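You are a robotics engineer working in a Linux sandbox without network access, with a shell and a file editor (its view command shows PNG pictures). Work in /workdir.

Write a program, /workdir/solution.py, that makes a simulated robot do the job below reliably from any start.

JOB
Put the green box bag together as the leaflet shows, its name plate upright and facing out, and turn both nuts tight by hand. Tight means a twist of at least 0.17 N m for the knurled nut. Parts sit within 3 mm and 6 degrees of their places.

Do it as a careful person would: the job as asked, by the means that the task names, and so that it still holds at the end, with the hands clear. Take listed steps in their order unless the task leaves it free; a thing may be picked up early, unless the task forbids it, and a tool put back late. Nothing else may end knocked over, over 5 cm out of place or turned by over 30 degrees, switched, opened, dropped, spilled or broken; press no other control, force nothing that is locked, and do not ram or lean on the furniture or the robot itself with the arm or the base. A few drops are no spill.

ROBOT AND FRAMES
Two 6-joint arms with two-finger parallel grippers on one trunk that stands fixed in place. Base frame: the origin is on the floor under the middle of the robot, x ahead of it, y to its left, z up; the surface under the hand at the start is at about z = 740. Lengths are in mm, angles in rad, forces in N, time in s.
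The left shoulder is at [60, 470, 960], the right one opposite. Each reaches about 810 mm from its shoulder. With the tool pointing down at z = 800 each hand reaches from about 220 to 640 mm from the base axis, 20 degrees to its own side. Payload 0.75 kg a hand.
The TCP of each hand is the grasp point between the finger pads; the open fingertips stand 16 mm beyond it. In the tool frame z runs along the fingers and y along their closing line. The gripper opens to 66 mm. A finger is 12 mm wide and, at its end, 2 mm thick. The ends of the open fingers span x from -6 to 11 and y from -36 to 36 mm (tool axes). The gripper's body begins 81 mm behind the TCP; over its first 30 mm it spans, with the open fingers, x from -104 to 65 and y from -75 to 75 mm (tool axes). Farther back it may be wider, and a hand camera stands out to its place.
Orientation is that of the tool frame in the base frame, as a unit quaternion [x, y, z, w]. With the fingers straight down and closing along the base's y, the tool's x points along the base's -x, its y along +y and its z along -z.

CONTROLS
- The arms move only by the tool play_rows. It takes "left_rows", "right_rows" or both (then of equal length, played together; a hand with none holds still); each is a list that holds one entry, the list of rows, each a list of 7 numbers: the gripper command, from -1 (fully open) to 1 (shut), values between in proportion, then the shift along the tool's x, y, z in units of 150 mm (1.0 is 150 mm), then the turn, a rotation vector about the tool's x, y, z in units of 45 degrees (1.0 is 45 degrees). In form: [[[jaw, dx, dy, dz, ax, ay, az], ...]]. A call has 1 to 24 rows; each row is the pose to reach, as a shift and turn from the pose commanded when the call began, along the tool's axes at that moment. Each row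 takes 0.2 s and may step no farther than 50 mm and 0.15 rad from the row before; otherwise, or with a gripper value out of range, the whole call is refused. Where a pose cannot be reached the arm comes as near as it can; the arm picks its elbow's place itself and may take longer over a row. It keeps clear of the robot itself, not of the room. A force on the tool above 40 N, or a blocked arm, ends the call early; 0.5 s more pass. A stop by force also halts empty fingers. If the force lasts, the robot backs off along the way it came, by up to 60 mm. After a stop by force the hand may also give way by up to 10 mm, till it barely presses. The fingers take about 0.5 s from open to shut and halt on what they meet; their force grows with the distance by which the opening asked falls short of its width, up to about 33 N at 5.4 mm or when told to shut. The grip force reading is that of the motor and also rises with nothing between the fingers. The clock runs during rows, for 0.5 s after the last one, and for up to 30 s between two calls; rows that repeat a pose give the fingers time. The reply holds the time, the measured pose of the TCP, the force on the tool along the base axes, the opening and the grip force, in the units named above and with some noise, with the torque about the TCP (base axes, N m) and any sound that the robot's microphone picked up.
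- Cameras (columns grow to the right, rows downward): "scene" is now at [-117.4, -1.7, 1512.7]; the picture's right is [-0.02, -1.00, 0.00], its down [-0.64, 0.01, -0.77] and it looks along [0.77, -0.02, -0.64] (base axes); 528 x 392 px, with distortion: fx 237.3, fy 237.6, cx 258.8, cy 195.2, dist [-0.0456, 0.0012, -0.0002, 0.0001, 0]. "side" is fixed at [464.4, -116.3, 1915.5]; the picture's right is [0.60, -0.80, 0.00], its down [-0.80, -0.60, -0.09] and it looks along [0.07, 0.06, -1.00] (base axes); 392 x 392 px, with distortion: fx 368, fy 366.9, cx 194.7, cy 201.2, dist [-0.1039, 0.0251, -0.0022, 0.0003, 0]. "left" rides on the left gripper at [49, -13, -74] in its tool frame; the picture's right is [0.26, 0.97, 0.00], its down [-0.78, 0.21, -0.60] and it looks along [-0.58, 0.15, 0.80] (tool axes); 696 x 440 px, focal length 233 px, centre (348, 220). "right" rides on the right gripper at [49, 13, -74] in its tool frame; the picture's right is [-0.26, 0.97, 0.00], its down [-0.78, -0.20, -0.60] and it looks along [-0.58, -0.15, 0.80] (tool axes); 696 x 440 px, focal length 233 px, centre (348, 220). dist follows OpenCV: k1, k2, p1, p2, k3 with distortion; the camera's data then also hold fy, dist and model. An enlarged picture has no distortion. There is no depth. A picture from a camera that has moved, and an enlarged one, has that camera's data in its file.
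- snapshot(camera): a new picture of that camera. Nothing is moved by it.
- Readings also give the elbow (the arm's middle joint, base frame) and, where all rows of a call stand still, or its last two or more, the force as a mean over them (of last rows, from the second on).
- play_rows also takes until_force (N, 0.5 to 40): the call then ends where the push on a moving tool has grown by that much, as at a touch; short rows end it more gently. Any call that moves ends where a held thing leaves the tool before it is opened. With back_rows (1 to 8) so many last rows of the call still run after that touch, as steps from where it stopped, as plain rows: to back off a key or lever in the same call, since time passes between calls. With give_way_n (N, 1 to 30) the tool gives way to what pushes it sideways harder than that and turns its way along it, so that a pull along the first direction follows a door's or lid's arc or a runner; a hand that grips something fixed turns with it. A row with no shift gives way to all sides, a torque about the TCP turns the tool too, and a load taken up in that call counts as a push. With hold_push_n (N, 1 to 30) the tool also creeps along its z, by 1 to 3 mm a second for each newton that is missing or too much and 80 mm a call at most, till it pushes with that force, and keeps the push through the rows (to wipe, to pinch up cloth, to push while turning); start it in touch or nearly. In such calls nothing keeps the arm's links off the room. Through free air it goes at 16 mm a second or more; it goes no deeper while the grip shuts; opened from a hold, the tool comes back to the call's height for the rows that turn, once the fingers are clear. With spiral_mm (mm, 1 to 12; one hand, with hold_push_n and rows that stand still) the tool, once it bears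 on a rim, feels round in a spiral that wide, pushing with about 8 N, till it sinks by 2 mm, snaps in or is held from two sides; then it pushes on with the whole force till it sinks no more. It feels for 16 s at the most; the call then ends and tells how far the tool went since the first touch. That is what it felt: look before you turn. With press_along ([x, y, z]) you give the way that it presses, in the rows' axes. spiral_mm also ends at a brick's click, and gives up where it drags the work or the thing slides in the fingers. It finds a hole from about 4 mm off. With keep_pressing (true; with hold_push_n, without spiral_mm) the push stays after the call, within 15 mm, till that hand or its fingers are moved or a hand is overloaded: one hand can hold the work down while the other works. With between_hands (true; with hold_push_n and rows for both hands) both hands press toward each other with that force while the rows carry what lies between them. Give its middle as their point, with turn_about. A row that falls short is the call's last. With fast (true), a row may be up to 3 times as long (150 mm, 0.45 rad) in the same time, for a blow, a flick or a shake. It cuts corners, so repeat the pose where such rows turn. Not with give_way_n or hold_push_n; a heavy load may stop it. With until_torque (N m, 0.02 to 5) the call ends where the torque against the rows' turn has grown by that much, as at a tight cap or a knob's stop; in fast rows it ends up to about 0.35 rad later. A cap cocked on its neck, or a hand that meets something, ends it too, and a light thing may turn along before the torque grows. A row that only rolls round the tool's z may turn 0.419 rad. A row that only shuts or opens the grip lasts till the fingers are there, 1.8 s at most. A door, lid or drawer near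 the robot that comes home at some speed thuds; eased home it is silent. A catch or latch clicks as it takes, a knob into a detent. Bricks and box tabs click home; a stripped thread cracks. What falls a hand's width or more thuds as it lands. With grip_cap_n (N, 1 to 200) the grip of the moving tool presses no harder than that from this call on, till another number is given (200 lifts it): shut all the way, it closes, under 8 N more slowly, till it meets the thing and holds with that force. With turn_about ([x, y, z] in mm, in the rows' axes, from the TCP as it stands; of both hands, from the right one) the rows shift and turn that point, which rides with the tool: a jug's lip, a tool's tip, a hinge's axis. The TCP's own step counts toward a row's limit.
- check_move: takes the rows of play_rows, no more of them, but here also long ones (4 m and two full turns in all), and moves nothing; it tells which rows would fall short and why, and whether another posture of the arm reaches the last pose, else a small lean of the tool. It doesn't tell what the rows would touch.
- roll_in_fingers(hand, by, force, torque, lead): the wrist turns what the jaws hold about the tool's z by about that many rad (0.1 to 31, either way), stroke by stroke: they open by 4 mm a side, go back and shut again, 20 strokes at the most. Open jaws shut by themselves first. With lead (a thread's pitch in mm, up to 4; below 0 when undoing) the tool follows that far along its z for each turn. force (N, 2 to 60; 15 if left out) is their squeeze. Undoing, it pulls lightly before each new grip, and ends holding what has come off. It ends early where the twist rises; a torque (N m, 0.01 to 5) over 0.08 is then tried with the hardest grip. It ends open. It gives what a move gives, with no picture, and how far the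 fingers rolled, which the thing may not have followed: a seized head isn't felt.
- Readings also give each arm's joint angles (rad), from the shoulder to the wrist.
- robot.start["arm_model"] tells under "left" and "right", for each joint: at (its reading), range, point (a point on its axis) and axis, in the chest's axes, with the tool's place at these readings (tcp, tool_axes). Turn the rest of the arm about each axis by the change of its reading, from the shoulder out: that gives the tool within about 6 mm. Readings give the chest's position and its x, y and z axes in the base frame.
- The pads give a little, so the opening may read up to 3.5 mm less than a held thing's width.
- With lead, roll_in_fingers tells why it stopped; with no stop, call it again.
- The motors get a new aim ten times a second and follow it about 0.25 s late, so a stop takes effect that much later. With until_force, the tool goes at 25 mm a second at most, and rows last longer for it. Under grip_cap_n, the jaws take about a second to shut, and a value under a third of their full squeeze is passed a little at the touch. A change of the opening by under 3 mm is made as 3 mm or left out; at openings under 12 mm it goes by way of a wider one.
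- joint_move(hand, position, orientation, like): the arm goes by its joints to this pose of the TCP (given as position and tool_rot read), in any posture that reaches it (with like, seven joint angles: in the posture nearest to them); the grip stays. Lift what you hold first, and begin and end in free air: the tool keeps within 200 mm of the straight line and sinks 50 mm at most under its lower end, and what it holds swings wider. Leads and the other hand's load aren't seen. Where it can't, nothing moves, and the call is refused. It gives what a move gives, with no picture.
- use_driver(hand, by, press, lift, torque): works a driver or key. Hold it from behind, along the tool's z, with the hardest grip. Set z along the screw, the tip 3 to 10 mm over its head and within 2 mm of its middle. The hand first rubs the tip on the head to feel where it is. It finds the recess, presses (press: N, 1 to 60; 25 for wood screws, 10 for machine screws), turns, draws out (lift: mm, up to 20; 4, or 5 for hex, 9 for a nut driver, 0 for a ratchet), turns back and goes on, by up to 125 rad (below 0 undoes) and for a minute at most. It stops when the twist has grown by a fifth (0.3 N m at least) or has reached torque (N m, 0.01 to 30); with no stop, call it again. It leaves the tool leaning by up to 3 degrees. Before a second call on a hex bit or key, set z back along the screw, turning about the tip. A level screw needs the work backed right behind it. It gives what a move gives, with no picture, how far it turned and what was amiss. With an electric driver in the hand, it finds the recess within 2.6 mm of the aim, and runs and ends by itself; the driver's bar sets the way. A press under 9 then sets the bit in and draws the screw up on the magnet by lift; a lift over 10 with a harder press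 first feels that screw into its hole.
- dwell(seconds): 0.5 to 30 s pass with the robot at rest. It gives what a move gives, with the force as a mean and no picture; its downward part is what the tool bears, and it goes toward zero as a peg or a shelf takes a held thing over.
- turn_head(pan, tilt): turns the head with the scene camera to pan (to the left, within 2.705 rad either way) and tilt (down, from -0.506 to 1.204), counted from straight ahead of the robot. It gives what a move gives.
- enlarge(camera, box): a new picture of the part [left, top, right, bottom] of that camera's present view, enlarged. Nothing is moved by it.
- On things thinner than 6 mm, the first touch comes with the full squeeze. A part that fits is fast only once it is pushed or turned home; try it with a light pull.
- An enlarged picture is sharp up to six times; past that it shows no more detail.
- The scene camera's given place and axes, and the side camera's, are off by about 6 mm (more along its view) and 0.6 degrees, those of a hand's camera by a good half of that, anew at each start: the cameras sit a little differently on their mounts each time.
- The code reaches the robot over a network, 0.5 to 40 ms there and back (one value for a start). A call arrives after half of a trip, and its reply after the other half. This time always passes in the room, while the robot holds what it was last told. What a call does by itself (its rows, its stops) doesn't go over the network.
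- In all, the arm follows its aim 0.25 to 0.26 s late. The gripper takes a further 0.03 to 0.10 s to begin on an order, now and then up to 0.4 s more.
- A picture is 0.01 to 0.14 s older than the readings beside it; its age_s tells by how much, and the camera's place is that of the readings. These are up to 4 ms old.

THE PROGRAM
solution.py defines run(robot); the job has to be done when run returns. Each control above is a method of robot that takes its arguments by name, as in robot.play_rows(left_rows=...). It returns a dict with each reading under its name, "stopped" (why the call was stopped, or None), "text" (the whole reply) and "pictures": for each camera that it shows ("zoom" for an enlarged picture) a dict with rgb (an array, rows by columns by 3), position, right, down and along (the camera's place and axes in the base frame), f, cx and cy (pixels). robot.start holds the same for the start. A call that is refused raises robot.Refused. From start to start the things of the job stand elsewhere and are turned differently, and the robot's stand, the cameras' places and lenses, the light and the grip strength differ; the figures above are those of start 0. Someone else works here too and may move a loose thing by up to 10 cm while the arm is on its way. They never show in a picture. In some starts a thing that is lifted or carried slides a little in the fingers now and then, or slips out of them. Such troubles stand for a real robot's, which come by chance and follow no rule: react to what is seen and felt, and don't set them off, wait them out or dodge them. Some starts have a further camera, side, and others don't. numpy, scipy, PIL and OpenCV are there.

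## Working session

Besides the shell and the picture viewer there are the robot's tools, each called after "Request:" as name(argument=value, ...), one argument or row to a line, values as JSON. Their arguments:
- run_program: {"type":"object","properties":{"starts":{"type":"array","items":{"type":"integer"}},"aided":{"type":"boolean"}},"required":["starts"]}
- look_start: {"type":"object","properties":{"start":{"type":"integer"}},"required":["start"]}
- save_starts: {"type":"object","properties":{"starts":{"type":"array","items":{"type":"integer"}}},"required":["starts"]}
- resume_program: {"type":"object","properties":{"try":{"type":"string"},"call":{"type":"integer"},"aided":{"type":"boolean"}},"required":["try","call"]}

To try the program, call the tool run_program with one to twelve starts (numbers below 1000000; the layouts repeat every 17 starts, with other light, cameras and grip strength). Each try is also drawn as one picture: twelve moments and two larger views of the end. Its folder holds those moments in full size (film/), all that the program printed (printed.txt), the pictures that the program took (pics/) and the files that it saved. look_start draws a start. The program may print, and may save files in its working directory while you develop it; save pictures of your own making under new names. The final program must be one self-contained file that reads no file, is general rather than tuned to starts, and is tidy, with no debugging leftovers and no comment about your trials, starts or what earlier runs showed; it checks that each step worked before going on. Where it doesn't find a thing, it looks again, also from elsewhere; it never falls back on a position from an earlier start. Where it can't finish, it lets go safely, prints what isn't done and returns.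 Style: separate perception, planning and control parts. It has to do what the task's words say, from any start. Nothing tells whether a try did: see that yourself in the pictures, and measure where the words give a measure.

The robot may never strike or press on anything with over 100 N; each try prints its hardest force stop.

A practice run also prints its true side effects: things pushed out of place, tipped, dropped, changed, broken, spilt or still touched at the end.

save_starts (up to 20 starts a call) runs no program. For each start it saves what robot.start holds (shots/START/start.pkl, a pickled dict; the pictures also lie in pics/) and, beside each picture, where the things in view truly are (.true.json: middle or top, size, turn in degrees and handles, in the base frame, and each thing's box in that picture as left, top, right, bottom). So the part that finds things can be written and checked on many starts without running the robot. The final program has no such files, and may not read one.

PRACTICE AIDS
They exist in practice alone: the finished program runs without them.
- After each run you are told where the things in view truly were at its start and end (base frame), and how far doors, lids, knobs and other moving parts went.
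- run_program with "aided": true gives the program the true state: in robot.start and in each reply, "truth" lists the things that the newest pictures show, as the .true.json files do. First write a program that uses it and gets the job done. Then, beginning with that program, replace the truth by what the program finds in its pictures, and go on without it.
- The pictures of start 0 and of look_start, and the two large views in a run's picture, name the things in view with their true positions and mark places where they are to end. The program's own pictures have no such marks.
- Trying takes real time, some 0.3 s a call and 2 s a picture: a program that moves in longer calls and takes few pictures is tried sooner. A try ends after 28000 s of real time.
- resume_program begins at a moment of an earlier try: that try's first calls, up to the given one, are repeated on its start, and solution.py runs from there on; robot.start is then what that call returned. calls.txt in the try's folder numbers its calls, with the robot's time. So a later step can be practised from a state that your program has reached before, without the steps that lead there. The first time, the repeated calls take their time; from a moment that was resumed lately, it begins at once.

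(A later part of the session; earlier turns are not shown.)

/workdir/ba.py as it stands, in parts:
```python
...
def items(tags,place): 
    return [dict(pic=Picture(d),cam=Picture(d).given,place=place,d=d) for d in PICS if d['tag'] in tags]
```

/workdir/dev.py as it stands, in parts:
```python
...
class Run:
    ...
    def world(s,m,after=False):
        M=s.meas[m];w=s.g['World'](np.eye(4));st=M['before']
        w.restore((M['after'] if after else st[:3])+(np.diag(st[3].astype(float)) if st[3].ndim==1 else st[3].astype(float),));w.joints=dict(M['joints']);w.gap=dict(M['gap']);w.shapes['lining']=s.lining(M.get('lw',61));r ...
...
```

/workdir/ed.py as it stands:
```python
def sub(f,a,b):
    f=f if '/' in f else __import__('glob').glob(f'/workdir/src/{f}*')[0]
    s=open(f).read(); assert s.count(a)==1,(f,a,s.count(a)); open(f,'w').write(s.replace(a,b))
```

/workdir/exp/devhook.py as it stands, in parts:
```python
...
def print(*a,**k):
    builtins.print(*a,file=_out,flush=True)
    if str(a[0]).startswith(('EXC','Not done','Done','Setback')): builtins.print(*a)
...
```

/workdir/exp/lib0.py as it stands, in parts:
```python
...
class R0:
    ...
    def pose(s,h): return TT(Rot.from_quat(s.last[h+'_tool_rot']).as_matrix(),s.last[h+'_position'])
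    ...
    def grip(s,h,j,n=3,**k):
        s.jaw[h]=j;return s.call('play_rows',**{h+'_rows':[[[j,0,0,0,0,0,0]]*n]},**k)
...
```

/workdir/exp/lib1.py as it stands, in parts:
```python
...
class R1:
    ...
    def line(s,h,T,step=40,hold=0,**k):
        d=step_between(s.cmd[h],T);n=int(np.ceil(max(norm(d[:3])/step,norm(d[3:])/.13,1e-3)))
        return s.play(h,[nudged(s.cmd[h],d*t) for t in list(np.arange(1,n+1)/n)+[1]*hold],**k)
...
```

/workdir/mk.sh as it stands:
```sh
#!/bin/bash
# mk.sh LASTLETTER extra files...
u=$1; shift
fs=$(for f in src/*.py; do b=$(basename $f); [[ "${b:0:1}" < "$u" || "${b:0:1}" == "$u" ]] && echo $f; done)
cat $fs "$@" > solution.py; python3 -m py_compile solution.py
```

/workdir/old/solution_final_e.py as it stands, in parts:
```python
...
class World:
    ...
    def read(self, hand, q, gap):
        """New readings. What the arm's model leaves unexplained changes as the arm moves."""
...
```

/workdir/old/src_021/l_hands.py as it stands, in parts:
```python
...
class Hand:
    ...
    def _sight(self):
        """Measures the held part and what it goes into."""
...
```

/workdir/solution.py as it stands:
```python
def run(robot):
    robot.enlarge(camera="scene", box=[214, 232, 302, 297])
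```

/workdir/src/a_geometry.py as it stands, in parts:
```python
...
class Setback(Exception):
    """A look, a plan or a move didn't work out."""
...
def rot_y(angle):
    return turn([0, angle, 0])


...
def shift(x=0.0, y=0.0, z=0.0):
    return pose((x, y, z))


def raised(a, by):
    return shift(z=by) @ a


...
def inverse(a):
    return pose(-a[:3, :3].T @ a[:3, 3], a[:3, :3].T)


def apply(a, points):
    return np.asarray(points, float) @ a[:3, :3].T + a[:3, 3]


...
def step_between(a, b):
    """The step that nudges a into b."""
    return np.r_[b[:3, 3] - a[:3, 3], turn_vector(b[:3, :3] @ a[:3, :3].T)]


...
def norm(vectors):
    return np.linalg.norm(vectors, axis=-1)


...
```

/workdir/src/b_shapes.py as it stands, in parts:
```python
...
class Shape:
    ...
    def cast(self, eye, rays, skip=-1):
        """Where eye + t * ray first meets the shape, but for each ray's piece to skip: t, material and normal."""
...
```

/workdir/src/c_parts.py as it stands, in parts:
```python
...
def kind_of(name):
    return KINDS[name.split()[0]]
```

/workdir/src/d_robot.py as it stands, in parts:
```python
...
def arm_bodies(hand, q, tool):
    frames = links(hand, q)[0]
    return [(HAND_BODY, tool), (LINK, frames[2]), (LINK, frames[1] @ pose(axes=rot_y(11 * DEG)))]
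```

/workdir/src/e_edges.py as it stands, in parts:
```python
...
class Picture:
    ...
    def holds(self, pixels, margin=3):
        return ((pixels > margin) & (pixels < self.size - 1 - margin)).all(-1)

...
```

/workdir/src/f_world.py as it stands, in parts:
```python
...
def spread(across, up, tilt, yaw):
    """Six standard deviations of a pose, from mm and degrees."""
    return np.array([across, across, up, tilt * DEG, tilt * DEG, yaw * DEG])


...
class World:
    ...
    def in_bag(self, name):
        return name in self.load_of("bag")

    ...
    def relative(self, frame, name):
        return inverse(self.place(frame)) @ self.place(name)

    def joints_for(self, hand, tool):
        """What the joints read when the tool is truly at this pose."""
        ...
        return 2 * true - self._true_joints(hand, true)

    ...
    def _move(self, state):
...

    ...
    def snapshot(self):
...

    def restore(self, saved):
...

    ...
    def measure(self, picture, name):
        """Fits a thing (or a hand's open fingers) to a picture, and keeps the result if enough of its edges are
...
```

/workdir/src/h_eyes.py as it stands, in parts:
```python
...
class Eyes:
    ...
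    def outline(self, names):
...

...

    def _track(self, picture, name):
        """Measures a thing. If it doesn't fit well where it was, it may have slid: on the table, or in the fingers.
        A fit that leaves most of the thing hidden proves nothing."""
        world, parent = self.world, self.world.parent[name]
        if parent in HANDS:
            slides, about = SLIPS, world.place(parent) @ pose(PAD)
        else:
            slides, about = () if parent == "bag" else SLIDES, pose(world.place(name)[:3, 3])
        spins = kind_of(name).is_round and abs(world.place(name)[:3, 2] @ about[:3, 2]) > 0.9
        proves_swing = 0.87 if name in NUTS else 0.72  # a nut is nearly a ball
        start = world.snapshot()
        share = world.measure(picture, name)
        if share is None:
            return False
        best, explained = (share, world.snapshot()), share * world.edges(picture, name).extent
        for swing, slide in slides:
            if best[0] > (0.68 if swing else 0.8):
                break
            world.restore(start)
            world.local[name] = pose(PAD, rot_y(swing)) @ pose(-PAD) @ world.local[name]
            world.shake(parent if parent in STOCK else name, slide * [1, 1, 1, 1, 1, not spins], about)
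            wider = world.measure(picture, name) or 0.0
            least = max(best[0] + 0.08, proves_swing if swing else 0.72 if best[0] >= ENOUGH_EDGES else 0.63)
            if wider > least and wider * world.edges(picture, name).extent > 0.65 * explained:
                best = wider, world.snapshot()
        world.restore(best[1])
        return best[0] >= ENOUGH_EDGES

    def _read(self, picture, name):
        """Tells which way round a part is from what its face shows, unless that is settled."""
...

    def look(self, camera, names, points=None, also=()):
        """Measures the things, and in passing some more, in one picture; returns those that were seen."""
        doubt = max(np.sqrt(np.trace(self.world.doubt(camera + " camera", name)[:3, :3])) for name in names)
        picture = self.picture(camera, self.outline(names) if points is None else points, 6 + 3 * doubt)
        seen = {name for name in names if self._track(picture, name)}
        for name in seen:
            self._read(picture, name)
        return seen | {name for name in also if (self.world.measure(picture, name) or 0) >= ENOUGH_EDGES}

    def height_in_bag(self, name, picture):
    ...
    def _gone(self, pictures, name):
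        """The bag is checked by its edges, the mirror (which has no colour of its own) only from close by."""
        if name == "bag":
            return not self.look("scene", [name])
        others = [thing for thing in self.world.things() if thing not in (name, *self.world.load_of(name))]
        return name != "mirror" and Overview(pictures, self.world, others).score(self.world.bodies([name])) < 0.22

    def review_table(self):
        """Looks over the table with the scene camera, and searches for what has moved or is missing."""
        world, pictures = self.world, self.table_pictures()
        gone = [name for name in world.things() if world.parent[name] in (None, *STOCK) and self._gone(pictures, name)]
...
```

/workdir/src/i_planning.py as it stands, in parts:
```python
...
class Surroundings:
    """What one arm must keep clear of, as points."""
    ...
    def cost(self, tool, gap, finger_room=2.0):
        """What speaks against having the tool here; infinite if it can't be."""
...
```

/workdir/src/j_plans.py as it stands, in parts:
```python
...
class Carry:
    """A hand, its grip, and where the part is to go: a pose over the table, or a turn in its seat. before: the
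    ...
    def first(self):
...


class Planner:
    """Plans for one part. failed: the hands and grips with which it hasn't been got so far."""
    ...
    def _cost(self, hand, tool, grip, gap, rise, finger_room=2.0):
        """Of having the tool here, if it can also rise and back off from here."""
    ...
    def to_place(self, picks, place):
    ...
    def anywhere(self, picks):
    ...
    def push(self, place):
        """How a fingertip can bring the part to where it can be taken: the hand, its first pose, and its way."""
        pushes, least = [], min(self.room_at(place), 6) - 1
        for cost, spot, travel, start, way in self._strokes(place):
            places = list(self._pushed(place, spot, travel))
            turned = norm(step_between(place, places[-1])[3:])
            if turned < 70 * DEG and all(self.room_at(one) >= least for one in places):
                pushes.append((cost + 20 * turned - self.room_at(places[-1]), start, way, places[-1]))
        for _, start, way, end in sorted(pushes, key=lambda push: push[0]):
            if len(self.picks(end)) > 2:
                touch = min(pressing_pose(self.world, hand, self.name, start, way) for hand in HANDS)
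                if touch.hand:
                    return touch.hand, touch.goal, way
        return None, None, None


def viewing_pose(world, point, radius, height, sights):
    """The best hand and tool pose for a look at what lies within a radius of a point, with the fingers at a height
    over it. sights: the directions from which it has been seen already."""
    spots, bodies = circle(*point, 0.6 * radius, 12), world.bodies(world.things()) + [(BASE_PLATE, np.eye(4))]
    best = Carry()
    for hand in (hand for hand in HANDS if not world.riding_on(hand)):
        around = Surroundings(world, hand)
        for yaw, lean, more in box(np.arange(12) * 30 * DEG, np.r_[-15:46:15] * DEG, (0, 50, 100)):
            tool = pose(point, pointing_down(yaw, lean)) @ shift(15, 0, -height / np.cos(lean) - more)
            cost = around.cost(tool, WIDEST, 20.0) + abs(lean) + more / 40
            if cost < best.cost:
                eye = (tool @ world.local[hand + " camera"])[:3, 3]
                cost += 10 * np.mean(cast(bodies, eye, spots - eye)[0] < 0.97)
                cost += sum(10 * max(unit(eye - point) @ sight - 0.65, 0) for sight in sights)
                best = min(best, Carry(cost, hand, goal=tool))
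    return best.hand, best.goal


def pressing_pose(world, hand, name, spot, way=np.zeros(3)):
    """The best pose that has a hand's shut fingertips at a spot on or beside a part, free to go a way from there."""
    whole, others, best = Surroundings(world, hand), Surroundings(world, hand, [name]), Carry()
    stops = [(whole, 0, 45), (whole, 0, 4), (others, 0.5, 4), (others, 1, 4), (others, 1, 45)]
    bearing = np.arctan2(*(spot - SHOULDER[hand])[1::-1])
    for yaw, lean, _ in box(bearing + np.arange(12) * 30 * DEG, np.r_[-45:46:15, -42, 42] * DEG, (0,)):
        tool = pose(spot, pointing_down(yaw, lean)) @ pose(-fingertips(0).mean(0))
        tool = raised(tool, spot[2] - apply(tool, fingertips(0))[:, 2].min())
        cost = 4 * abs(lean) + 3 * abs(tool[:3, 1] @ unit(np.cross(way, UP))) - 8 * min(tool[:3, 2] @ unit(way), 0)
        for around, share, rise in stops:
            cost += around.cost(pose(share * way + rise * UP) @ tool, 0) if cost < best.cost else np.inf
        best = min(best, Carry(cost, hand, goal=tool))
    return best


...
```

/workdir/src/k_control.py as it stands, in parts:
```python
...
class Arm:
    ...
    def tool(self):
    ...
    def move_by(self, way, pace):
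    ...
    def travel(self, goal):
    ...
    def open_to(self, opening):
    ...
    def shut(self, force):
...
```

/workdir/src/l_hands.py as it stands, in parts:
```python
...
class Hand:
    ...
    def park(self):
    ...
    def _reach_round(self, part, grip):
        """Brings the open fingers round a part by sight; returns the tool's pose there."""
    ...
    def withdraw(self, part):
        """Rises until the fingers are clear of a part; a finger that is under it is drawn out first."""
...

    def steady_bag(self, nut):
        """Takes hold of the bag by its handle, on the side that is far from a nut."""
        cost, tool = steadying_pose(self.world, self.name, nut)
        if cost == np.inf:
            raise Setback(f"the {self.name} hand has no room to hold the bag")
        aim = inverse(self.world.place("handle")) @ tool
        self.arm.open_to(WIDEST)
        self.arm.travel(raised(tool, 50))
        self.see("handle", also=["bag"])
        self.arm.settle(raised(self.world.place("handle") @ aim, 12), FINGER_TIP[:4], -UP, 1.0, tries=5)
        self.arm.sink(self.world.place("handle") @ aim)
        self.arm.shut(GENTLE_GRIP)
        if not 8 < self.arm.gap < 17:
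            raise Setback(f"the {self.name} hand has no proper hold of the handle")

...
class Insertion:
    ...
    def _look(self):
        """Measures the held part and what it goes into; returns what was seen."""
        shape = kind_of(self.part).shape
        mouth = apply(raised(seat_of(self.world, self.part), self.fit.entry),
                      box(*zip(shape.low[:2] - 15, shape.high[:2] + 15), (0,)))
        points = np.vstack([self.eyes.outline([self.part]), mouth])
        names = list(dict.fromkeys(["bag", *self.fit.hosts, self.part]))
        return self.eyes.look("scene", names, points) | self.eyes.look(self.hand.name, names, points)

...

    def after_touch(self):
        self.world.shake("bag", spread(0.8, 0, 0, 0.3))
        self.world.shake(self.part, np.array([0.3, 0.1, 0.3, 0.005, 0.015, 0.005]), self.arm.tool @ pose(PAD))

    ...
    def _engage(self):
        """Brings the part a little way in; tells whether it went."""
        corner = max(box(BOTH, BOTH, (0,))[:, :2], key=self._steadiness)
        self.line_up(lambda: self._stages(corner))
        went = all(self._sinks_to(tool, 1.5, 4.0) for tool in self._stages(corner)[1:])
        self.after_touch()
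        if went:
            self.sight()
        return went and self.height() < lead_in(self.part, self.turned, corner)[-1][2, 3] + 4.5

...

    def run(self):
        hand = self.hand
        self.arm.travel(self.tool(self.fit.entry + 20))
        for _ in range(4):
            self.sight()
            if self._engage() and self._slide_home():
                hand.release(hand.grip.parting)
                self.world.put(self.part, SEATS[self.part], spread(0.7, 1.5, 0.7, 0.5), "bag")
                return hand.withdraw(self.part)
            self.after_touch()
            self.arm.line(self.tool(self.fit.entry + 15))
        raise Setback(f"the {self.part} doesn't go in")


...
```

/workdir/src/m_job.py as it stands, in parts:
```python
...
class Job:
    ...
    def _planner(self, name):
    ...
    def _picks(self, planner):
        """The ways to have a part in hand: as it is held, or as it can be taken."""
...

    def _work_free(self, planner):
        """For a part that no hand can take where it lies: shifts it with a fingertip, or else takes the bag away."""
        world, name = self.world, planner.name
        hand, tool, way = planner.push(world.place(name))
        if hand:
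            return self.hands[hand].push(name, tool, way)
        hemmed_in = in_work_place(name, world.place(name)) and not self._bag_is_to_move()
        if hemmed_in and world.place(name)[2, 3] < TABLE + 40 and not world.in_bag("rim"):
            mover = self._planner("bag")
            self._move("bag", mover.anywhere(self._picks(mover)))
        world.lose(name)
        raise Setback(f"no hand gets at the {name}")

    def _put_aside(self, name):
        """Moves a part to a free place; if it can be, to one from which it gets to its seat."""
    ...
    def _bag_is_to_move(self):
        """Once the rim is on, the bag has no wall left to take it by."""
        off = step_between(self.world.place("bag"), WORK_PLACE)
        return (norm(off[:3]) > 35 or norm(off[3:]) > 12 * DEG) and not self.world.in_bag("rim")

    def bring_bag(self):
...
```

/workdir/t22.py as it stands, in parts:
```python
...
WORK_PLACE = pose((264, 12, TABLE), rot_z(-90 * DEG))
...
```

View /workdir/pics/m.png

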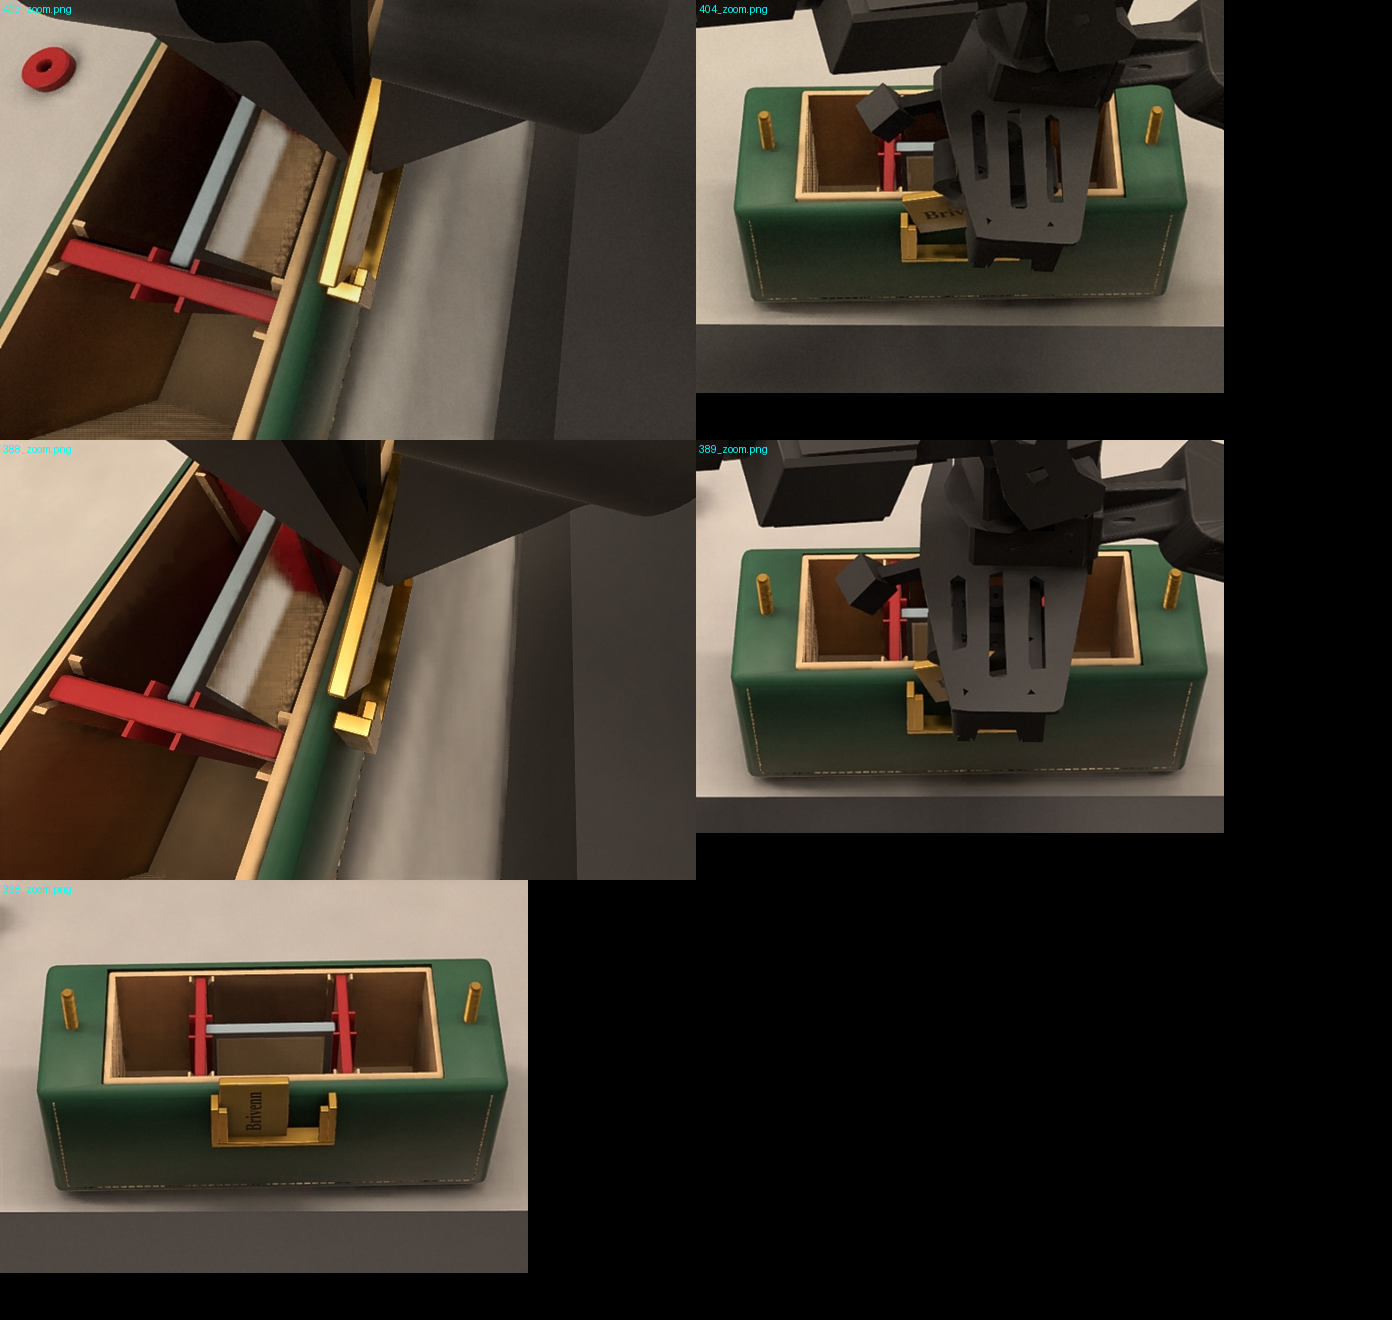

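```bash
cd /workdir && cp old/solution_final_e.py solution.py; cat > t61.py <<'EOF'
import glob,re
rows=[]
for f in sorted(glob.glob('runs/0[3-6]*/log.txt')):
    if int(f[5:8])<39: continue
    L=open(f).read().split('\n');cur=None
    for l in L:
        m=re.match(r' take c\S+ \S+ (.*?) (left|right) lean (\d+)',l)
        if m:
            cur=dict(run=f[5:17],part=m[1],hand=m[2],lean=int(m[3]),eng=[],sc=set(),hd=set(),sh=[],settle=0) 
            if m[1]=='plate': rows.append(cur)
        if not cur: continue
        m=re.match(r' _engage c\S+ \S+ (\w+) height (\S+)',l)
        if m: cur['eng'].append(m[1][0]+m[2])
        m=re.match(r'   m\d+ c(\d+) (\w+) f\d+ plate (\S+)',l)
        if m and not any(e[0]=='T' for e in cur['eng']):
            if m[2]=='scene':
                if float(m[3])>=.55: cur['sc'].add(m[1])
            else: cur['hd'].add(m[1])
for r in rows:
    if r['eng']: print(r['run'].replace('_start',' '),r['hand'][0],r['lean'],f"sc{len(r['sc'])}/{len(r['hd'])-1}",' '.join(r['eng']),end=' | ')
EOF
python3 t61.py
```

```text
039 29/ l 0 sc4/6 F23.6 T17.6 | 039 30/ l 50 sc3/2 T15.4 | 039 31/ l 5 sc3/12 F21.2 F21.2 | 039 31/ l 40 sc0/9 F24.4 F24.6 F24.8 T18.3 | 039 31/ l 40 sc0/2 T19.6 | 039 32/ l 15 sc2/3 T19.9 | 039 33/ l 0 sc0/2 T17.7 | 039 34/ l 0 sc3/6 F24.1 T16.9 | 039 35/ l 0 sc0/2 T18.7 | 039 36/ l 0 sc0/2 T18.2 | 039 38/ l 0 sc1/2 T17.4 | 039 45/ l 10 sc0/2 T18.8 | 040 103 l 0 sc1/2 T19.9 | 040 104 l 0 sc1/2 T19.3 | 040 105 l 0 sc0/2 T18.3 | 040 106 l 0 sc0/2 T17.9 | 040 107 l 0 sc0/2 T18.2 | 040 108 l 0 sc0/2 T17.9 | 040 109 l 20 sc3/2 T19.1 | 040 110 l 15 sc2/2 T19.3 | 040 111 l 5 sc0/2 T19.3 | 040 112 l 0 sc0/2 T18.7 | 040 113 l 50 sc4/3 T16.3 | 040 114 l 0 sc3/12 F32.3 F23.4 | 040 114 l 40 sc0/3 T19.8 | 052 400 l 5 sc0/3 T19.2 | 052 401 l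 0 sc0/2 T19.4 | 052 403 l 0 sc0/2 T20.5 | 052 404 l 40 sc3/2 T17.5 | 052 405 l 5 sc0/2 T16.4 | 052 406 l 15 sc3/6 F23.4 T19.4 | 052 407 l 0 sc0/2 T19.5 | 052 408 l 0 sc0/2 T18.8 | 052 409 l 0 sc0/2 T18.8 | 052 410 l 0 sc0/2 T19.4 | 052 411 l 0 sc6/8 F22.8 T16.5 | 056 402 l 5 sc0/2 T18.5 | 056 500 l 20 sc7/10 F23.7 F22.5 T19.3 | 056 501 l 15 sc4/6 F21.7 F21.2 T20.0 | 056 502 l 0 sc0/2 T19.3 | 056 503 l 0 sc1/2 T18.7 | 056 504 l 5 sc0/2 T15.6 | 056 505 l 0 sc0/2 T19.2 | 056 506 l 50 sc3/2 T14.9 | 056 507 l 0 sc1/2 T18.6 | 056 509 l 0 sc0/3 T18.1 | 056 510 l 0 sc0/3 T18.3 | 057 508 l 15 sc2/2 T20.1 | 058 511 l 0 sc1/2 T18.9 | 058 512 l 0 sc0/2 T18.0 | 058 513 l 0 sc0/2 T19.0 | 058 514 l 0 sc0/2 T18.6 | 058 515 l 0 sc0/2 T18.2 | 058 516 l 0 sc0/2 T18.8 | 058 517 l 20 sc2/2 T18.1 | 058 518 l 15 sc2/2 T20.0 | 058 519 l 45 sc0/2 T18.6 | 058 521 l 40 sc3/2 T16.4 | 058 525 l 15 sc2/2 T21.2 | 058 527 l 0 sc0/2 T18.4 | 060 611 l 0 sc2/3 T18.5 | 061 611 l 0 sc1/2 T17.7 | 061 612 l 0 sc5/8 F23.4 T18.2 | 061 613 l 0 sc1/2 T17.3 | 061 614 l 0 sc1/2 T18.1 | 061 615 l 0 sc0/2 T18.7 | 061 616 l 0 sc0/2 T18.5 | 
```

```bash
cd /workdir && for r in 061_start612 052_start411 056_start500; do echo "#### $r"; awk '/^ take.* plate/{f=1} f{print} /^== fit.*plate/{exit}' runs/$r/log.txt | cut -c1-105 | grep -v "^ settle\|== _seat" | head -34; done
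```

```text
#### 061_start612
 take c317-328 0s plate left lean 0 gap 2.7 off [-0.04 -0.24 -0.28  0.68 -0.08 -0.26]
   m201 c330 scene f1718 bag 0.97 0.0 -0.0 0.0 0.0 0.0 -0.0
   m202 c331 left f462 bag 0.88 -0.6 1.2 1.6 0.2 0.1 -0.1
   m203 c331 left f462 plate 0.90 -0.0 0.0 0.0 -0.1 -0.2 0.0
   m204 c337 scene f1718 bag 0.96 0.0 -0.0 -0.0 0.0 -0.0 -0.0
   m205 c338 left f493 bag 0.98 -0.0 0.2 0.3 -0.0 -0.0 -0.0
   m206 c338 left f493 plate 0.84 0.0 -0.0 -0.1 0.0 -0.1 -0.0
   m207 c347 scene f1720 bag 0.97 0.1 -0.0 0.0 0.0 -0.0 0.0
   m208 c348 left f500 bag 0.90 -0.2 0.2 0.3 -0.0 -0.0 -0.0
   m209 c348 left f500 plate 0.78 0.0 -0.0 -0.1 -0.0 -0.0 -0.0
   m210 c348 left f500 plate 0.91 0.7 -0.0 -1.5 0.3 -1.6 -0.7
   m211 c352 scene f1720 bag 0.97 0.1 0.0 0.0 0.0 -0.0 0.0
   m212 c352 scene f1720 plate 0.97 0.7 -0.1 -0.4 0.1 -0.4 -0.0
   m213 c353 left f507 bag 0.91 0.1 0.1 -0.1 -0.0 -0.0 0.0
   m214 c353 left f507 plate 0.95 -0.1 -0.0 0.1 -0.0 0.1 0.0
 _sinks_to c353-354 0s True [1.4  3.27] Fz 3.4
 _sinks_to c354-356 0s False [2.18 6.81] Fz 2.2
 _engage c331-356 1s False height 23.4
   m215 c358 scene f1720 bag 0.96 3.1 0.2 0.0 0.0 0.0 0.4
   m216 c359 left f476 bag 0.93 -0.0 0.3 0.5 -0.0 -0.0 -0.1
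   m217 c359 left f476 plate 0.68 0.6 -0.0 -0.0 -0.4 -1.0 0.6
   m218 c359 left f476 plate 0.83 0.4 -0.0 1.5 -0.7 -1.0 1.5
   m219 c362 scene f1720 bag 0.95 0.0 -0.0 0.0 0.0 -0.0 -0.0
   m220 c362 scene f1720 plate 0.40 0.0 0.0 0.0 0.0 0.0 0.0
   m221 c362 scene f1720 plate 0.71 4.2 0.3 -0.9 0.9 -7.0 0.4
   m222 c362 scene f1720 plate 1.00 4.9 0.5 0.2 1.0 -11.7 -0.1
   m223 c363 left f462 bag 0.80 -0.1 0.2 0.3 0.0 -0.0 -0.1
   m224 c363 left f462 bag 0.80 -0.5 0.3 0.3 -0.0 -0.1 -0.1
   m225 c363 left f462 bag 0.85 3.7 0.3 0.3 -0.0 -0.1 -0.1
   m226 c363 left f462 plate 0.69 -0.2 -0.4 -0.7 -1.1 -0.1 -0.9
   m227 c363 left f462 plate 0.73 -0.8 -0.5 -0.2 -1.1 0.8 -0.9
   m228 c363 left f462 plate 0.74 -3.3 -0.5 1.6 -0.9 6.6 -0.2
   m229 c369 scene f1723 bag 0.96 0.0 -0.0 -0.0 0.0 -0.0 -0.0
   m230 c369 scene f1723 plate 0.98 0.8 0.2 0.0 0.5 -0.2 0.1
#### 052_start411
 take c315-330 0s plate left lean 0 gap 2.9 off [ 0.26 -0.08 -1.4   0.26  0.08 -0.22]
   m227 c332 scene f1458 bag 0.97 0.1 -0.1 0.0 0.0 0.0 -0.0
   m228 c333 left f493 bag 0.97 0.5 0.5 0.1 -0.0 -0.0 -0.0
   m229 c333 left f493 plate 0.94 -0.0 -0.0 -0.1 -0.1 0.0 -0.1
   m230 c340 scene f1458 bag 0.97 0.0 -0.0 0.0 0.0 -0.0 -0.0
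   m231 c340 scene f1458 plate 0.96 0.4 -0.0 -0.2 0.0 -0.2 -0.0
   m232 c341 left f504 bag 0.95 0.1 0.2 -0.4 -0.0 -0.0 -0.1
   m233 c341 left f504 plate 0.90 -0.0 -0.0 -0.1 -0.1 0.1 -0.1
   m234 c347 scene f1456 bag 0.97 0.0 -0.0 0.0 0.0 -0.0 -0.0
   m235 c348 left f512 bag 0.97 0.0 0.2 -0.2 -0.0 -0.0 -0.0
   m236 c348 left f512 plate 0.97 0.0 -0.0 -0.2 -0.0 0.0 -0.1
   m237 c351 scene f1456 bag 0.97 0.0 -0.0 0.0 0.0 -0.0 -0.0
   m238 c351 scene f1456 plate 1.00 0.0 0.0 0.2 0.0 -0.1 -0.0
   m239 c352 left f516 bag 0.96 -0.0 0.1 -0.0 -0.0 -0.0 -0.0
   m240 c352 left f516 plate 0.84 0.0 0.0 -0.1 -0.0 0.0 -0.0
 _sinks_to c352-353 0s True [0.99 1.88] Fz 2.3
 _sinks_to c353-355 0s False [3.31 6.34] Fz 3.2
 _engage c333-355 1s False height 22.8
   m241 c357 scene f1460 bag 0.95 2.3 0.3 0.0 0.0 -0.0 0.4
   m242 c358 left f484 bag 0.95 -0.1 -0.1 -0.1 -0.1 0.0 -0.1
   m243 c358 left f484 plate 0.79 0.5 -0.0 -0.0 -0.3 -1.4 0.7
   m244 c358 left f484 plate 0.90 -0.1 0.1 -0.4 -0.5 -2.7 1.3
   m245 c368 scene f1460 bag 0.97 0.0 0.0 -0.0 0.0 -0.0 0.0
   m246 c368 scene f1460 plate 0.75 -0.2 -0.1 -0.9 0.0 -0.4 0.0
   m247 c368 scene f1460 plate 1.00 3.8 0.4 1.0 0.8 -8.4 -0.3
   m248 c369 left f490 bag 0.88 0.2 0.4 -0.2 0.0 -0.0 -0.0
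   m249 c369 left f490 plate 0.75 0.2 0.0 -0.5 -0.2 -0.5 -0.8
   m250 c369 left f490 plate 0.74 0.4 -0.2 -0.7 -0.7 -1.0 -0.8
   m251 c369 left f490 plate 0.84 -0.5 3.4 1.6 6.5 0.5 -0.5
   m252 c375 scene f1458 bag 0.96 0.0 -0.1 0.0 0.0 -0.0 0.0
   m253 c375 scene f1458 plate 0.64 2.4 -0.2 -6.8 -0.6 -3.6 -0.2
   m254 c375 scene f1458 plate 1.00 2.2 -2.3 -2.9 -5.5 -3.2 -0.3
   m255 c376 left f525 bag 0.83 -0.0 0.4 -0.4 -0.0 -0.0 -0.0
   m256 c376 left f525 plate 0.92 -0.2 -0.7 1.0 0.3 -0.2 -0.4
#### 056_start500
 take c271-284 0s plate left lean 20 gap 2.8 off [-0.41 -0.18 -1.57  0.12 -0.35 -0.14]
   m213 c286 scene f1626 bag 0.97 -0.0 -0.0 0.0 0.0 0.0 -0.0
   m214 c286 scene f1626 plate 1.00 -0.3 -1.0 -1.1 0.1 0.1 -0.1
   m215 c287 left f436 bag 0.78 0.5 -0.7 0.6 -0.1 -0.1 -0.1
   m216 c287 left f436 bag 0.79 0.8 -0.7 0.6 0.0 -0.1 -0.3
   m217 c287 left f436 bag 0.79 0.8 -0.7 0.6 0.1 -0.1 -0.3
   m218 c287 left f436 plate 0.77 -0.1 -0.0 0.1 -0.1 0.1 -0.1
   m219 c287 left f436 plate 0.70 -0.7 -0.2 1.0 -0.4 0.3 -0.1
   m220 c287 left f436 plate 0.71 -2.5 -0.6 3.9 -0.1 1.1 -0.1
   m221 c290 scene f1626 bag 0.96 -0.0 -0.0 0.0 0.0 0.0 0.0
   m222 c290 scene f1626 plate 0.96 0.2 -0.1 -0.1 0.0 0.0 -0.0
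   m223 c291 left f476 bag 0.80 -0.0 -0.3 0.1 -0.0 0.0 -0.0
   m224 c291 left f476 plate 0.64 -0.0 0.0 -0.0 0.0 0.0 -0.1
   m225 c291 left f476 plate 0.67 0.4 0.3 -0.7 0.4 0.2 -0.5
   m226 c291 left f476 plate 0.68 0.9 0.5 -2.0 0.2 0.7 -0.4
   m227 c291 left f476 plate 0.69 12.2 0.5 0.2 0.3 -21.0 -0.5
   m228 c291 left f476 plate 0.66 -10.2 -0.1 4.0 1.0 19.9 -0.6
   m229 c291 left f476 plate 0.73 12.9 -1.5 -1.3 -4.3 -28.6 1.3
   m230 c296 scene f1626 bag 0.94 -0.0 0.0 -0.0 0.0 0.0 0.0
   m231 c296 scene f1626 plate 0.79 -1.5 0.3 3.0 0.6 -2.2 0.1
   m232 c296 scene f1626 plate 0.92 4.0 1.3 2.1 2.5 -4.4 2.3
   m233 c297 left f453 bag 0.81 0.8 -0.0 0.5 -0.0 -0.1 -0.1
   m234 c297 left f453 plate 0.68 2.3 0.3 -0.4 -0.2 -4.5 -2.7
   m235 c297 left f453 plate 0.66 3.5 0.1 -0.6 -0.2 -5.4 -3.5
   m236 c297 left f453 plate 0.75 7.3 -0.2 0.7 -0.3 -11.5 -4.7
   m237 c302 scene f1626 bag 0.96 -0.0 -0.0 0.0 0.0 0.0 0.0
   m238 c302 scene f1626 plate 0.86 0.6 0.0 0.0 0.2 -0.5 -0.1
   m239 c303 left f457 bag 0.76 0.1 0.2 0.4 0.1 -0.0 -0.0
   m240 c303 left f457 bag 0.76 0.3 0.4 0.4 0.0 -0.0 -0.1
   m241 c303 left f457 bag 0.76 0.3 0.4 0.4 0.0 -0.0 -0.1
   m242 c303 left f457 plate 0.74 0.2 -0.2 0.4 -0.1 -0.6 -0.5
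   m243 c303 left f457 plate 0.73 0.1 -0.3 0.5 -0.3 -0.4 -0.6
   m244 c303 left f457 plate 0.75 -0.5 -0.5 2.0 -0.1 -0.7 -0.7
   m245 c306 scene f1623 bag 0.96 -0.0 0.0 -0.0 -0.0 0.0 0.0
```

```bash
cd /workdir && cat > e14.py <<'EOF'
from ed import sub
# --- two cameras have to agree
sub('h','''    def _track(self, picture, name):
        """Measures a thing. If it doesn't fit well where it was, it may have slid: on the table, or in the fingers.
        A fit that leaves most of the thing hidden proves nothing."""
''','''    def _track(self, picture, name, witness=None, witnessed=0.0):
        """Measures a thing; returns the share of its edges that are there, or 0 if it isn't seen. If it doesn't fit
        well where it was, it may have slid: on the table, or in the fingers. A fit that leaves most of the thing hidden
        doesn't prove that, nor one that falls short of the share that another picture has just witnessed."""
''')
sub('h','''        if share is None:
            return False
        best, explained''','''        if share is None:
            return 0.0
        best, explained''')
sub('h','''extent > 0.65 * explained:
                best = wider, world.snapshot()
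        world.restore(best[1])
        return best[0] >= ENOUGH_EDGES
''','''extent > 0.65 * explained:
                if witnessed < 0.75 or (world.measure(witness, name) or 0.0) > witnessed - 0.1:
                    best = wider, world.snapshot()
        world.restore(best[1])
        return best[0] if best[0] >= ENOUGH_EDGES else 0.0
''')
sub('h','''    def look(self, camera, names, points=None, also=()):
        """Measures the things, and in passing some more, in one picture; returns those that were seen."""
        doubt = max(np.sqrt(np.trace(self.world.doubt(camera + " camera", name)[:3, :3])) for name in names)
        picture = self.picture(camera, self.outline(names) if points is None else points, 6 + 3 * doubt)
        seen = {name for name in names if self._track(picture, name)}
        for name in seen:
            self._read(picture, name)
        return seen | {name for name in also if (self.world.measure(picture, name) or 0) >= ENOUGH_EDGES}
''','''    def _sight(self, camera, names, points, witness=None, witnessed=None):
        """Takes a picture of some points and measures things in it; returns it, and the shares of those seen."""
        doubt = max(np.sqrt(np.trace(self.world.doubt(camera + " camera", name)[:3, :3])) for name in names)
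        picture = self.picture(camera, points, 6 + 3 * doubt)
        shares = {name: self._track(picture, name, witness, (witnessed or {}).get(name, 0.0)) for name in names}
        seen = {name: share for name, share in shares.items() if share}
        for name in seen:
            self._read(picture, name)
        return picture, seen

    def look(self, camera, names, also=()):
        """Measures the things, and in passing some more, in one picture; returns those that were seen."""
        picture, seen = self._sight(camera, names, self.outline(names))
        return {*seen, *(name for name in also if (self.world.measure(picture, name) or 0) >= ENOUGH_EDGES)}

    def look_twice(self, hand, names, points):
        """Measures the things with the scene camera and with a hand's; returns those that either has seen."""
        picture, seen = self._sight("scene", names, points)
        return {*seen, *self._sight(hand, names, points, picture, seen)[1]}
''')
sub('l','''self.eyes.look("scene", names, points) | self.eyes.look(self.hand.name, names, points)''','''self.eyes.look_twice(self.hand.name, names, points)''')
# --- show the part after a failed attempt
sub('l','''            self.after_touch()
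            self.arm.line(self.tool(self.fit.entry + 15))
        raise Setback(f"the {self.part} doesn't go in")
''','''            self._draw_back()
        raise Setback(f"the {self.part} doesn't go in")
''')
sub('l','''    def run(self):
        hand = self.hand
        self.arm.travel(self.tool(self.fit.entry + 20))
''','''    def _draw_back(self):
        """A part that has caught on something may have swung in the fingers, so it is shown to the scene camera."""
        self.after_touch(swing=0.05)
        clear = self.tool(self.fit.entry + 15)
        self.arm.line(clear, showing_pose(self.world, self.hand.name, self.part, clear))

    def run(self):
        hand = self.hand
        self.arm.travel(self.tool(self.fit.entry + 20))
''')
sub('l','''    def after_touch(self):
''','''    def after_touch(self, swing=0.015):
''')
sub('l','''np.array([0.3, 0.1, 0.3, 0.005, 0.015, 0.005])''','''np.array([0.3, 0.1, 0.3, 0.005, swing, 0.005])''')
sub('j','''def pressing_pose(''','''def showing_pose(world, hand, name, tool):
    """A tool pose, swung round the closing line if the hand would else hide its part from the scene camera."""
    around, shape, eye = Surroundings(world, hand), kind_of(name).shape, world.place("scene camera")[:3, 3]
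    spots, best = apply(world.relative(hand, name), shape.cloud[::len(shape.cloud) // 60 + 1]), Carry(goal=tool)
    for swing in (0, 20 * DEG, -20 * DEG):
        swung = raised(tool, abs(swing) * shape.high[0]) @ pose(PAD, rot_y(swing)) @ pose(-PAD)
        arm = arm_bodies(hand, world.joints_for(hand, swung), swung)
        hidden = np.mean(cast(arm, eye, apply(swung, spots) - eye)[0] < 0.97)
        if not swing or around.cost(swung, world.gap[hand]) < np.inf:
            best = min(best, Carry(hidden + 0.7 * abs(swing), hand, goal=swung))
    return best.goal


def pressing_pose(''')
# --- drag the bag
sub('j','''        return None, None, None

''','''        return None, None, None

    # --- the bag, once the rim is on and it has no wall left to lift it by ----------------------------------

    def _beside(self, points, way):
        """How far points are from the bag's sides when it has gone a way."""
        points = apply(inverse(pose(way) @ self.world.place("bag")), points)
        return (np.abs(points[:, :2]) - KINDS["rim"].shape.high[:2]).max(1)

    def ways_from(self, name):
        """Ways that take the bag away from a part, the best first. They run about lengthwise, or it would tip."""
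        points = apply(self.world.place(name), kind_of(name).shape.hull)
        ways = [self.world.place("bag")[:3, :3] @ (along, slope * abs(along), 0)
                for along in np.outer(BOTH, range(140, 270, 40)).flat for slope in (0.03, 0.17, 0.33)]
        return sorted(ways, key=lambda way: 0.1 * norm(way) - np.minimum(self._beside(points, way), 120).mean())

    def drag(self, part, ways):
        """How the bag can be drawn, by a part on its studs, along the first of some ways that is free."""
        things, place, shares = self.around["left"].things, self.world.place(part), np.linspace(0, 1, 7)[1:]
        least = np.minimum(self._beside(things, np.zeros(3)) - 1, 10)
        picks = [pick for pick in Planner(self.world, part).picks(place) if pick.grip.pinch.steady]
        for way in (way for way in ways if all((self._beside(things, share * way) > least).all() for share in shares)):
            for pick in picks:
                tools = (pose(share * way) @ place @ pick.grip.tool for share in shares[::-1])
                if all(self._cost(pick.hand, tool, pick.grip, pick.grip.opening, 50) < np.inf for tool in tools):
                    return Carry(pick.cost, pick.hand, pick.grip, way)
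        return Carry()

''')
sub('l','''    def steady_bag(self, nut):
''','''    def drag(self, part, grip, way):
        """Draws the bag over the table by a part that sits on its studs."""
        self._reach_round(part, grip)
        self.arm.shut(FULL_GRIP)
        start = self.arm.tool[:2, 3]
        if self.holds(grip):
            with suppress(Setback):
                self.arm.move_by(way + 2 * UP, 5)
        self.world.put("bag", shift(*self.arm.tool[:2, 3] - start) @ self.world.place("bag"), spread(4, 0.1, 0.1, 3))
        self.arm.open_to(grip.parting)
        self.withdraw(part)
        self.park()

    def steady_bag(self, nut):
''')
sub('m','''        if hemmed_in and world.place(name)[2, 3] < TABLE + 40 and not world.in_bag("rim"):
            mover = self._planner("bag")
            self._move("bag", mover.anywhere(self._picks(mover)))
''','''        if hemmed_in and world.place(name)[2, 3] < TABLE + 40:
            mover = self._planner("bag")
            if world.in_bag("rim"):
                self._drag_bag(mover.ways_from(name))
            else:
                self._move("bag", mover.anywhere(self._picks(mover)))
''')
sub('m','''    def _work_free(self, planner):
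''','''    def _drag_bag(self, ways):
        """Draws the bag along the first of some ways that is free; tells whether there was one."""
        part = "handle" if self.world.in_bag("handle") else "rim"
        carry = self._planner("bag").drag(part, ways)
        if carry.hand:
            self.hands[carry.hand].drag(part, carry.grip, carry.goal)
        return bool(carry.hand)

    def _work_free(self, planner):
''')
sub('m','''        """Once the rim is on, the bag has no wall left to take it by."""
        off = step_between(self.world.place("bag"), WORK_PLACE)
        return (norm(off[:3]) > 35 or norm(off[3:]) > 12 * DEG) and not self.world.in_bag("rim")
''','''        """Once the rim is on, the bag can only be drawn about lengthwise."""
        off = step_between(self.world.place("bag"), WORK_PLACE)
        if self.world.in_bag("rim"):
            return abs(off[1]) > max(70, 1.5 * abs(off[0]))
        return norm(off[:3]) > 35 or norm(off[3:]) > 12 * DEG
''')
sub('m','''            if name == "bag":
                planner = self._planner(name)
                picks = self._picks(planner)
                carry = planner.to_place(picks, WORK_PLACE)
                self._move(name, carry if carry.hand or not held else planner.anywhere(picks))
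            else:
                self._put_aside(name)
''','''            if name != "bag":
                self._put_aside(name)
            elif not world.in_bag("rim"):
                planner = self._planner(name)
                picks = self._picks(planner)
                carry = planner.to_place(picks, WORK_PLACE)
                self._move(name, carry if carry.hand or not held else planner.anywhere(picks))
            elif not self._drag_bag([(WORK_PLACE - world.place(name))[:3, 3]]):
                return
''')
EOF
python3 e14.py && ./mk.sh m && awk 'length>120' solution.py; grep -n "\.look(" src/*.py exp/devhook.py | cut -c1-150; sed -n 1,30p t25.py | cut -c1-260; sed -n 1,22p t22.py | cut -c1-260
```

```text
src/h_eyes.py:136:        if self.look(camera, [*telling, name]) & set(telling or [name]):
src/h_eyes.py:167:            return not self.look("scene", [name])
src/l_hands.py:42:        if name not in self.eyes.look(self.name, [name], also=also):
src/l_hands.py:59:        trusted = self.is_empty() or self.part == "bag" or bool(self.eyes.look(self.name, [self.part]))
src/l_hands.py:80:        if not self.eyes.look(self.name, [part]):
src/l_hands.py:152:        if not is_upright(goal) or not self.eyes.look(self.name, [part]):
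src/l_hands.py:386:        if not self.hand.eyes.look(self.hand.name, [self.nut], also=near):
# Monte-Carlo: lying poses -> can the planner get the part to its seat?
from t22 import *
rng=np.random.default_rng(int(sys.argv[1]));names=sys.argv[3:];N=int(sys.argv[2])
order=list(SEATS)
for n in names:
  n=n.replace('_',' ');kind=kind_of(n)
  for k in range(N):
    s=rng.integers(17);w=truth_world(s);start=w.place(n) if w.knows(n) else pose((450,-300,TABLE));w.local['bag']=WORK_PLACE
    for m in order[:order.index(n)]: w.put(m,SEATS[m],spread(1,1,1,1),'bag')
    for m in w.things():
        if m in SEATS and m!=n and not w.in_bag(m) and in_work_place(m,w.place(m)): w.forget(m)
    w.put(n,start,spread(1,1,1,1));P=Planner(w,n)
    rests=[r@a for r in kind.rests[(1 if n[:3] in('div','mir','pla') else 0):] for a in kind.alike]
    while True:
        f=rng.uniform(0,1);at=start[:3,3]*f+seat_of(w,n)[:3,3]*(1-f)+rng.normal(size=3)*40;at[2]=TABLE
        r=rng.integers(len(rests));pl=pose(at,rot_z(rng.uniform(0,6.3)))@pose(-apply(rests[r],kind.shape.middle)*[1,1,0])@rests[r]
        pts=apply(pl,kind.shape.cloud)
        if P.room_at(pl)>0.5 and pts[:,0].min()>185 and not P.around['left'].cuts_in(pts[::5]): break
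    w.put(n,pl,spread(1,1,1,1));t=time.time();out=[];room=P.room_at(pl)
    for hop in range(4):
        P=Planner(w,n);c=P.to_seat(w.place(n))
        if c.hand: out.append('SEAT '+d(c));break
        pk=P.picks(w.place(n))
        if not pk: out.append('NOPICK');break
        c=P.relay(pk)
        if not c.hand: out.append('NOPLACE');break
        g=c.goal;rs=[r_@a for r_ in kind.rests for a in kind.alike];rest=max(rs,key=lambda r_:r_[2,:3]@g[2,:3])
        ax=np.cross(g[:3,:3]@rest[2,:3],UP);fin=on_table(kind.shape,pose(g[:3,3],turn(unit(ax)*np.arcsin(min(norm(ax),1)))@g[:3,:3]))
        out.append(f"{d(c)}{c.grip.pinch.frame[:3,3].astype(int)}>{g[:2,3].astype(int)} tilt {tilt_of(g)/DEG:.0f}/{tilt_of(fin)/DEG:.0f}");w.put(n,fin,spread(1,1,1,1))
    print(n,'L',s,at[:2].astype(int),f'tilt {tilt_of(pl)/DEG:.0f} room {room:.0f} {time.time()-t:.0f}s',' | '.join(out),flush=True)
# offline planning test on truth layouts
from dev import *
load_src(globals(),'j')
HOME = {hand: backward(hand, pose((200, 620 * side, 1050), pointing_down(0.3 * side))) for hand, side in SIDE.items()}
NAME={'box bag':'bag','panel holder':'holder','rim rest':'rest','bag lining':'lining','bag handle':'handle','knurled nut':'nut','leather washer':'washer'}
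WORK_PLACE = pose((264, 12, TABLE), rot_z(-90 * DEG))
def in_work_place(name, place):
    points = apply(inverse(WORK_PLACE) @ place, kind_of(name).shape.cloud)
    return (np.abs(points[:, :2]) < (165, 95)).all(1).any()
def truth_world(s):
    w=World(np.eye(4))
    for h in HANDS: w.read(h,HOME[h],66)
    L=layout(s)
    if not any(t['name']=='panel holder' for t in L):
        if s==13: L.append(dict(name='panel holder',centre=[612,208],yaw=-70))
        if s==14: L.append(dict(name='panel holder',centre=[600,373],yaw=-101))
    for t in sorted(L,key=lambda t:-t['centre'][1]):
        n=NAME.get(t['name'])
        if not n: continue
        if n in('nut','washer'): n+=' 1' if n+' 1' not in w.local else ' 2'
        T=pose((t['centre'][0]+4*(n=='bag'),t['centre'][1],TABLE),rot_z(t['yaw']*DEG));w.put(n,T,spread(1,1,1,1))
    return w
```

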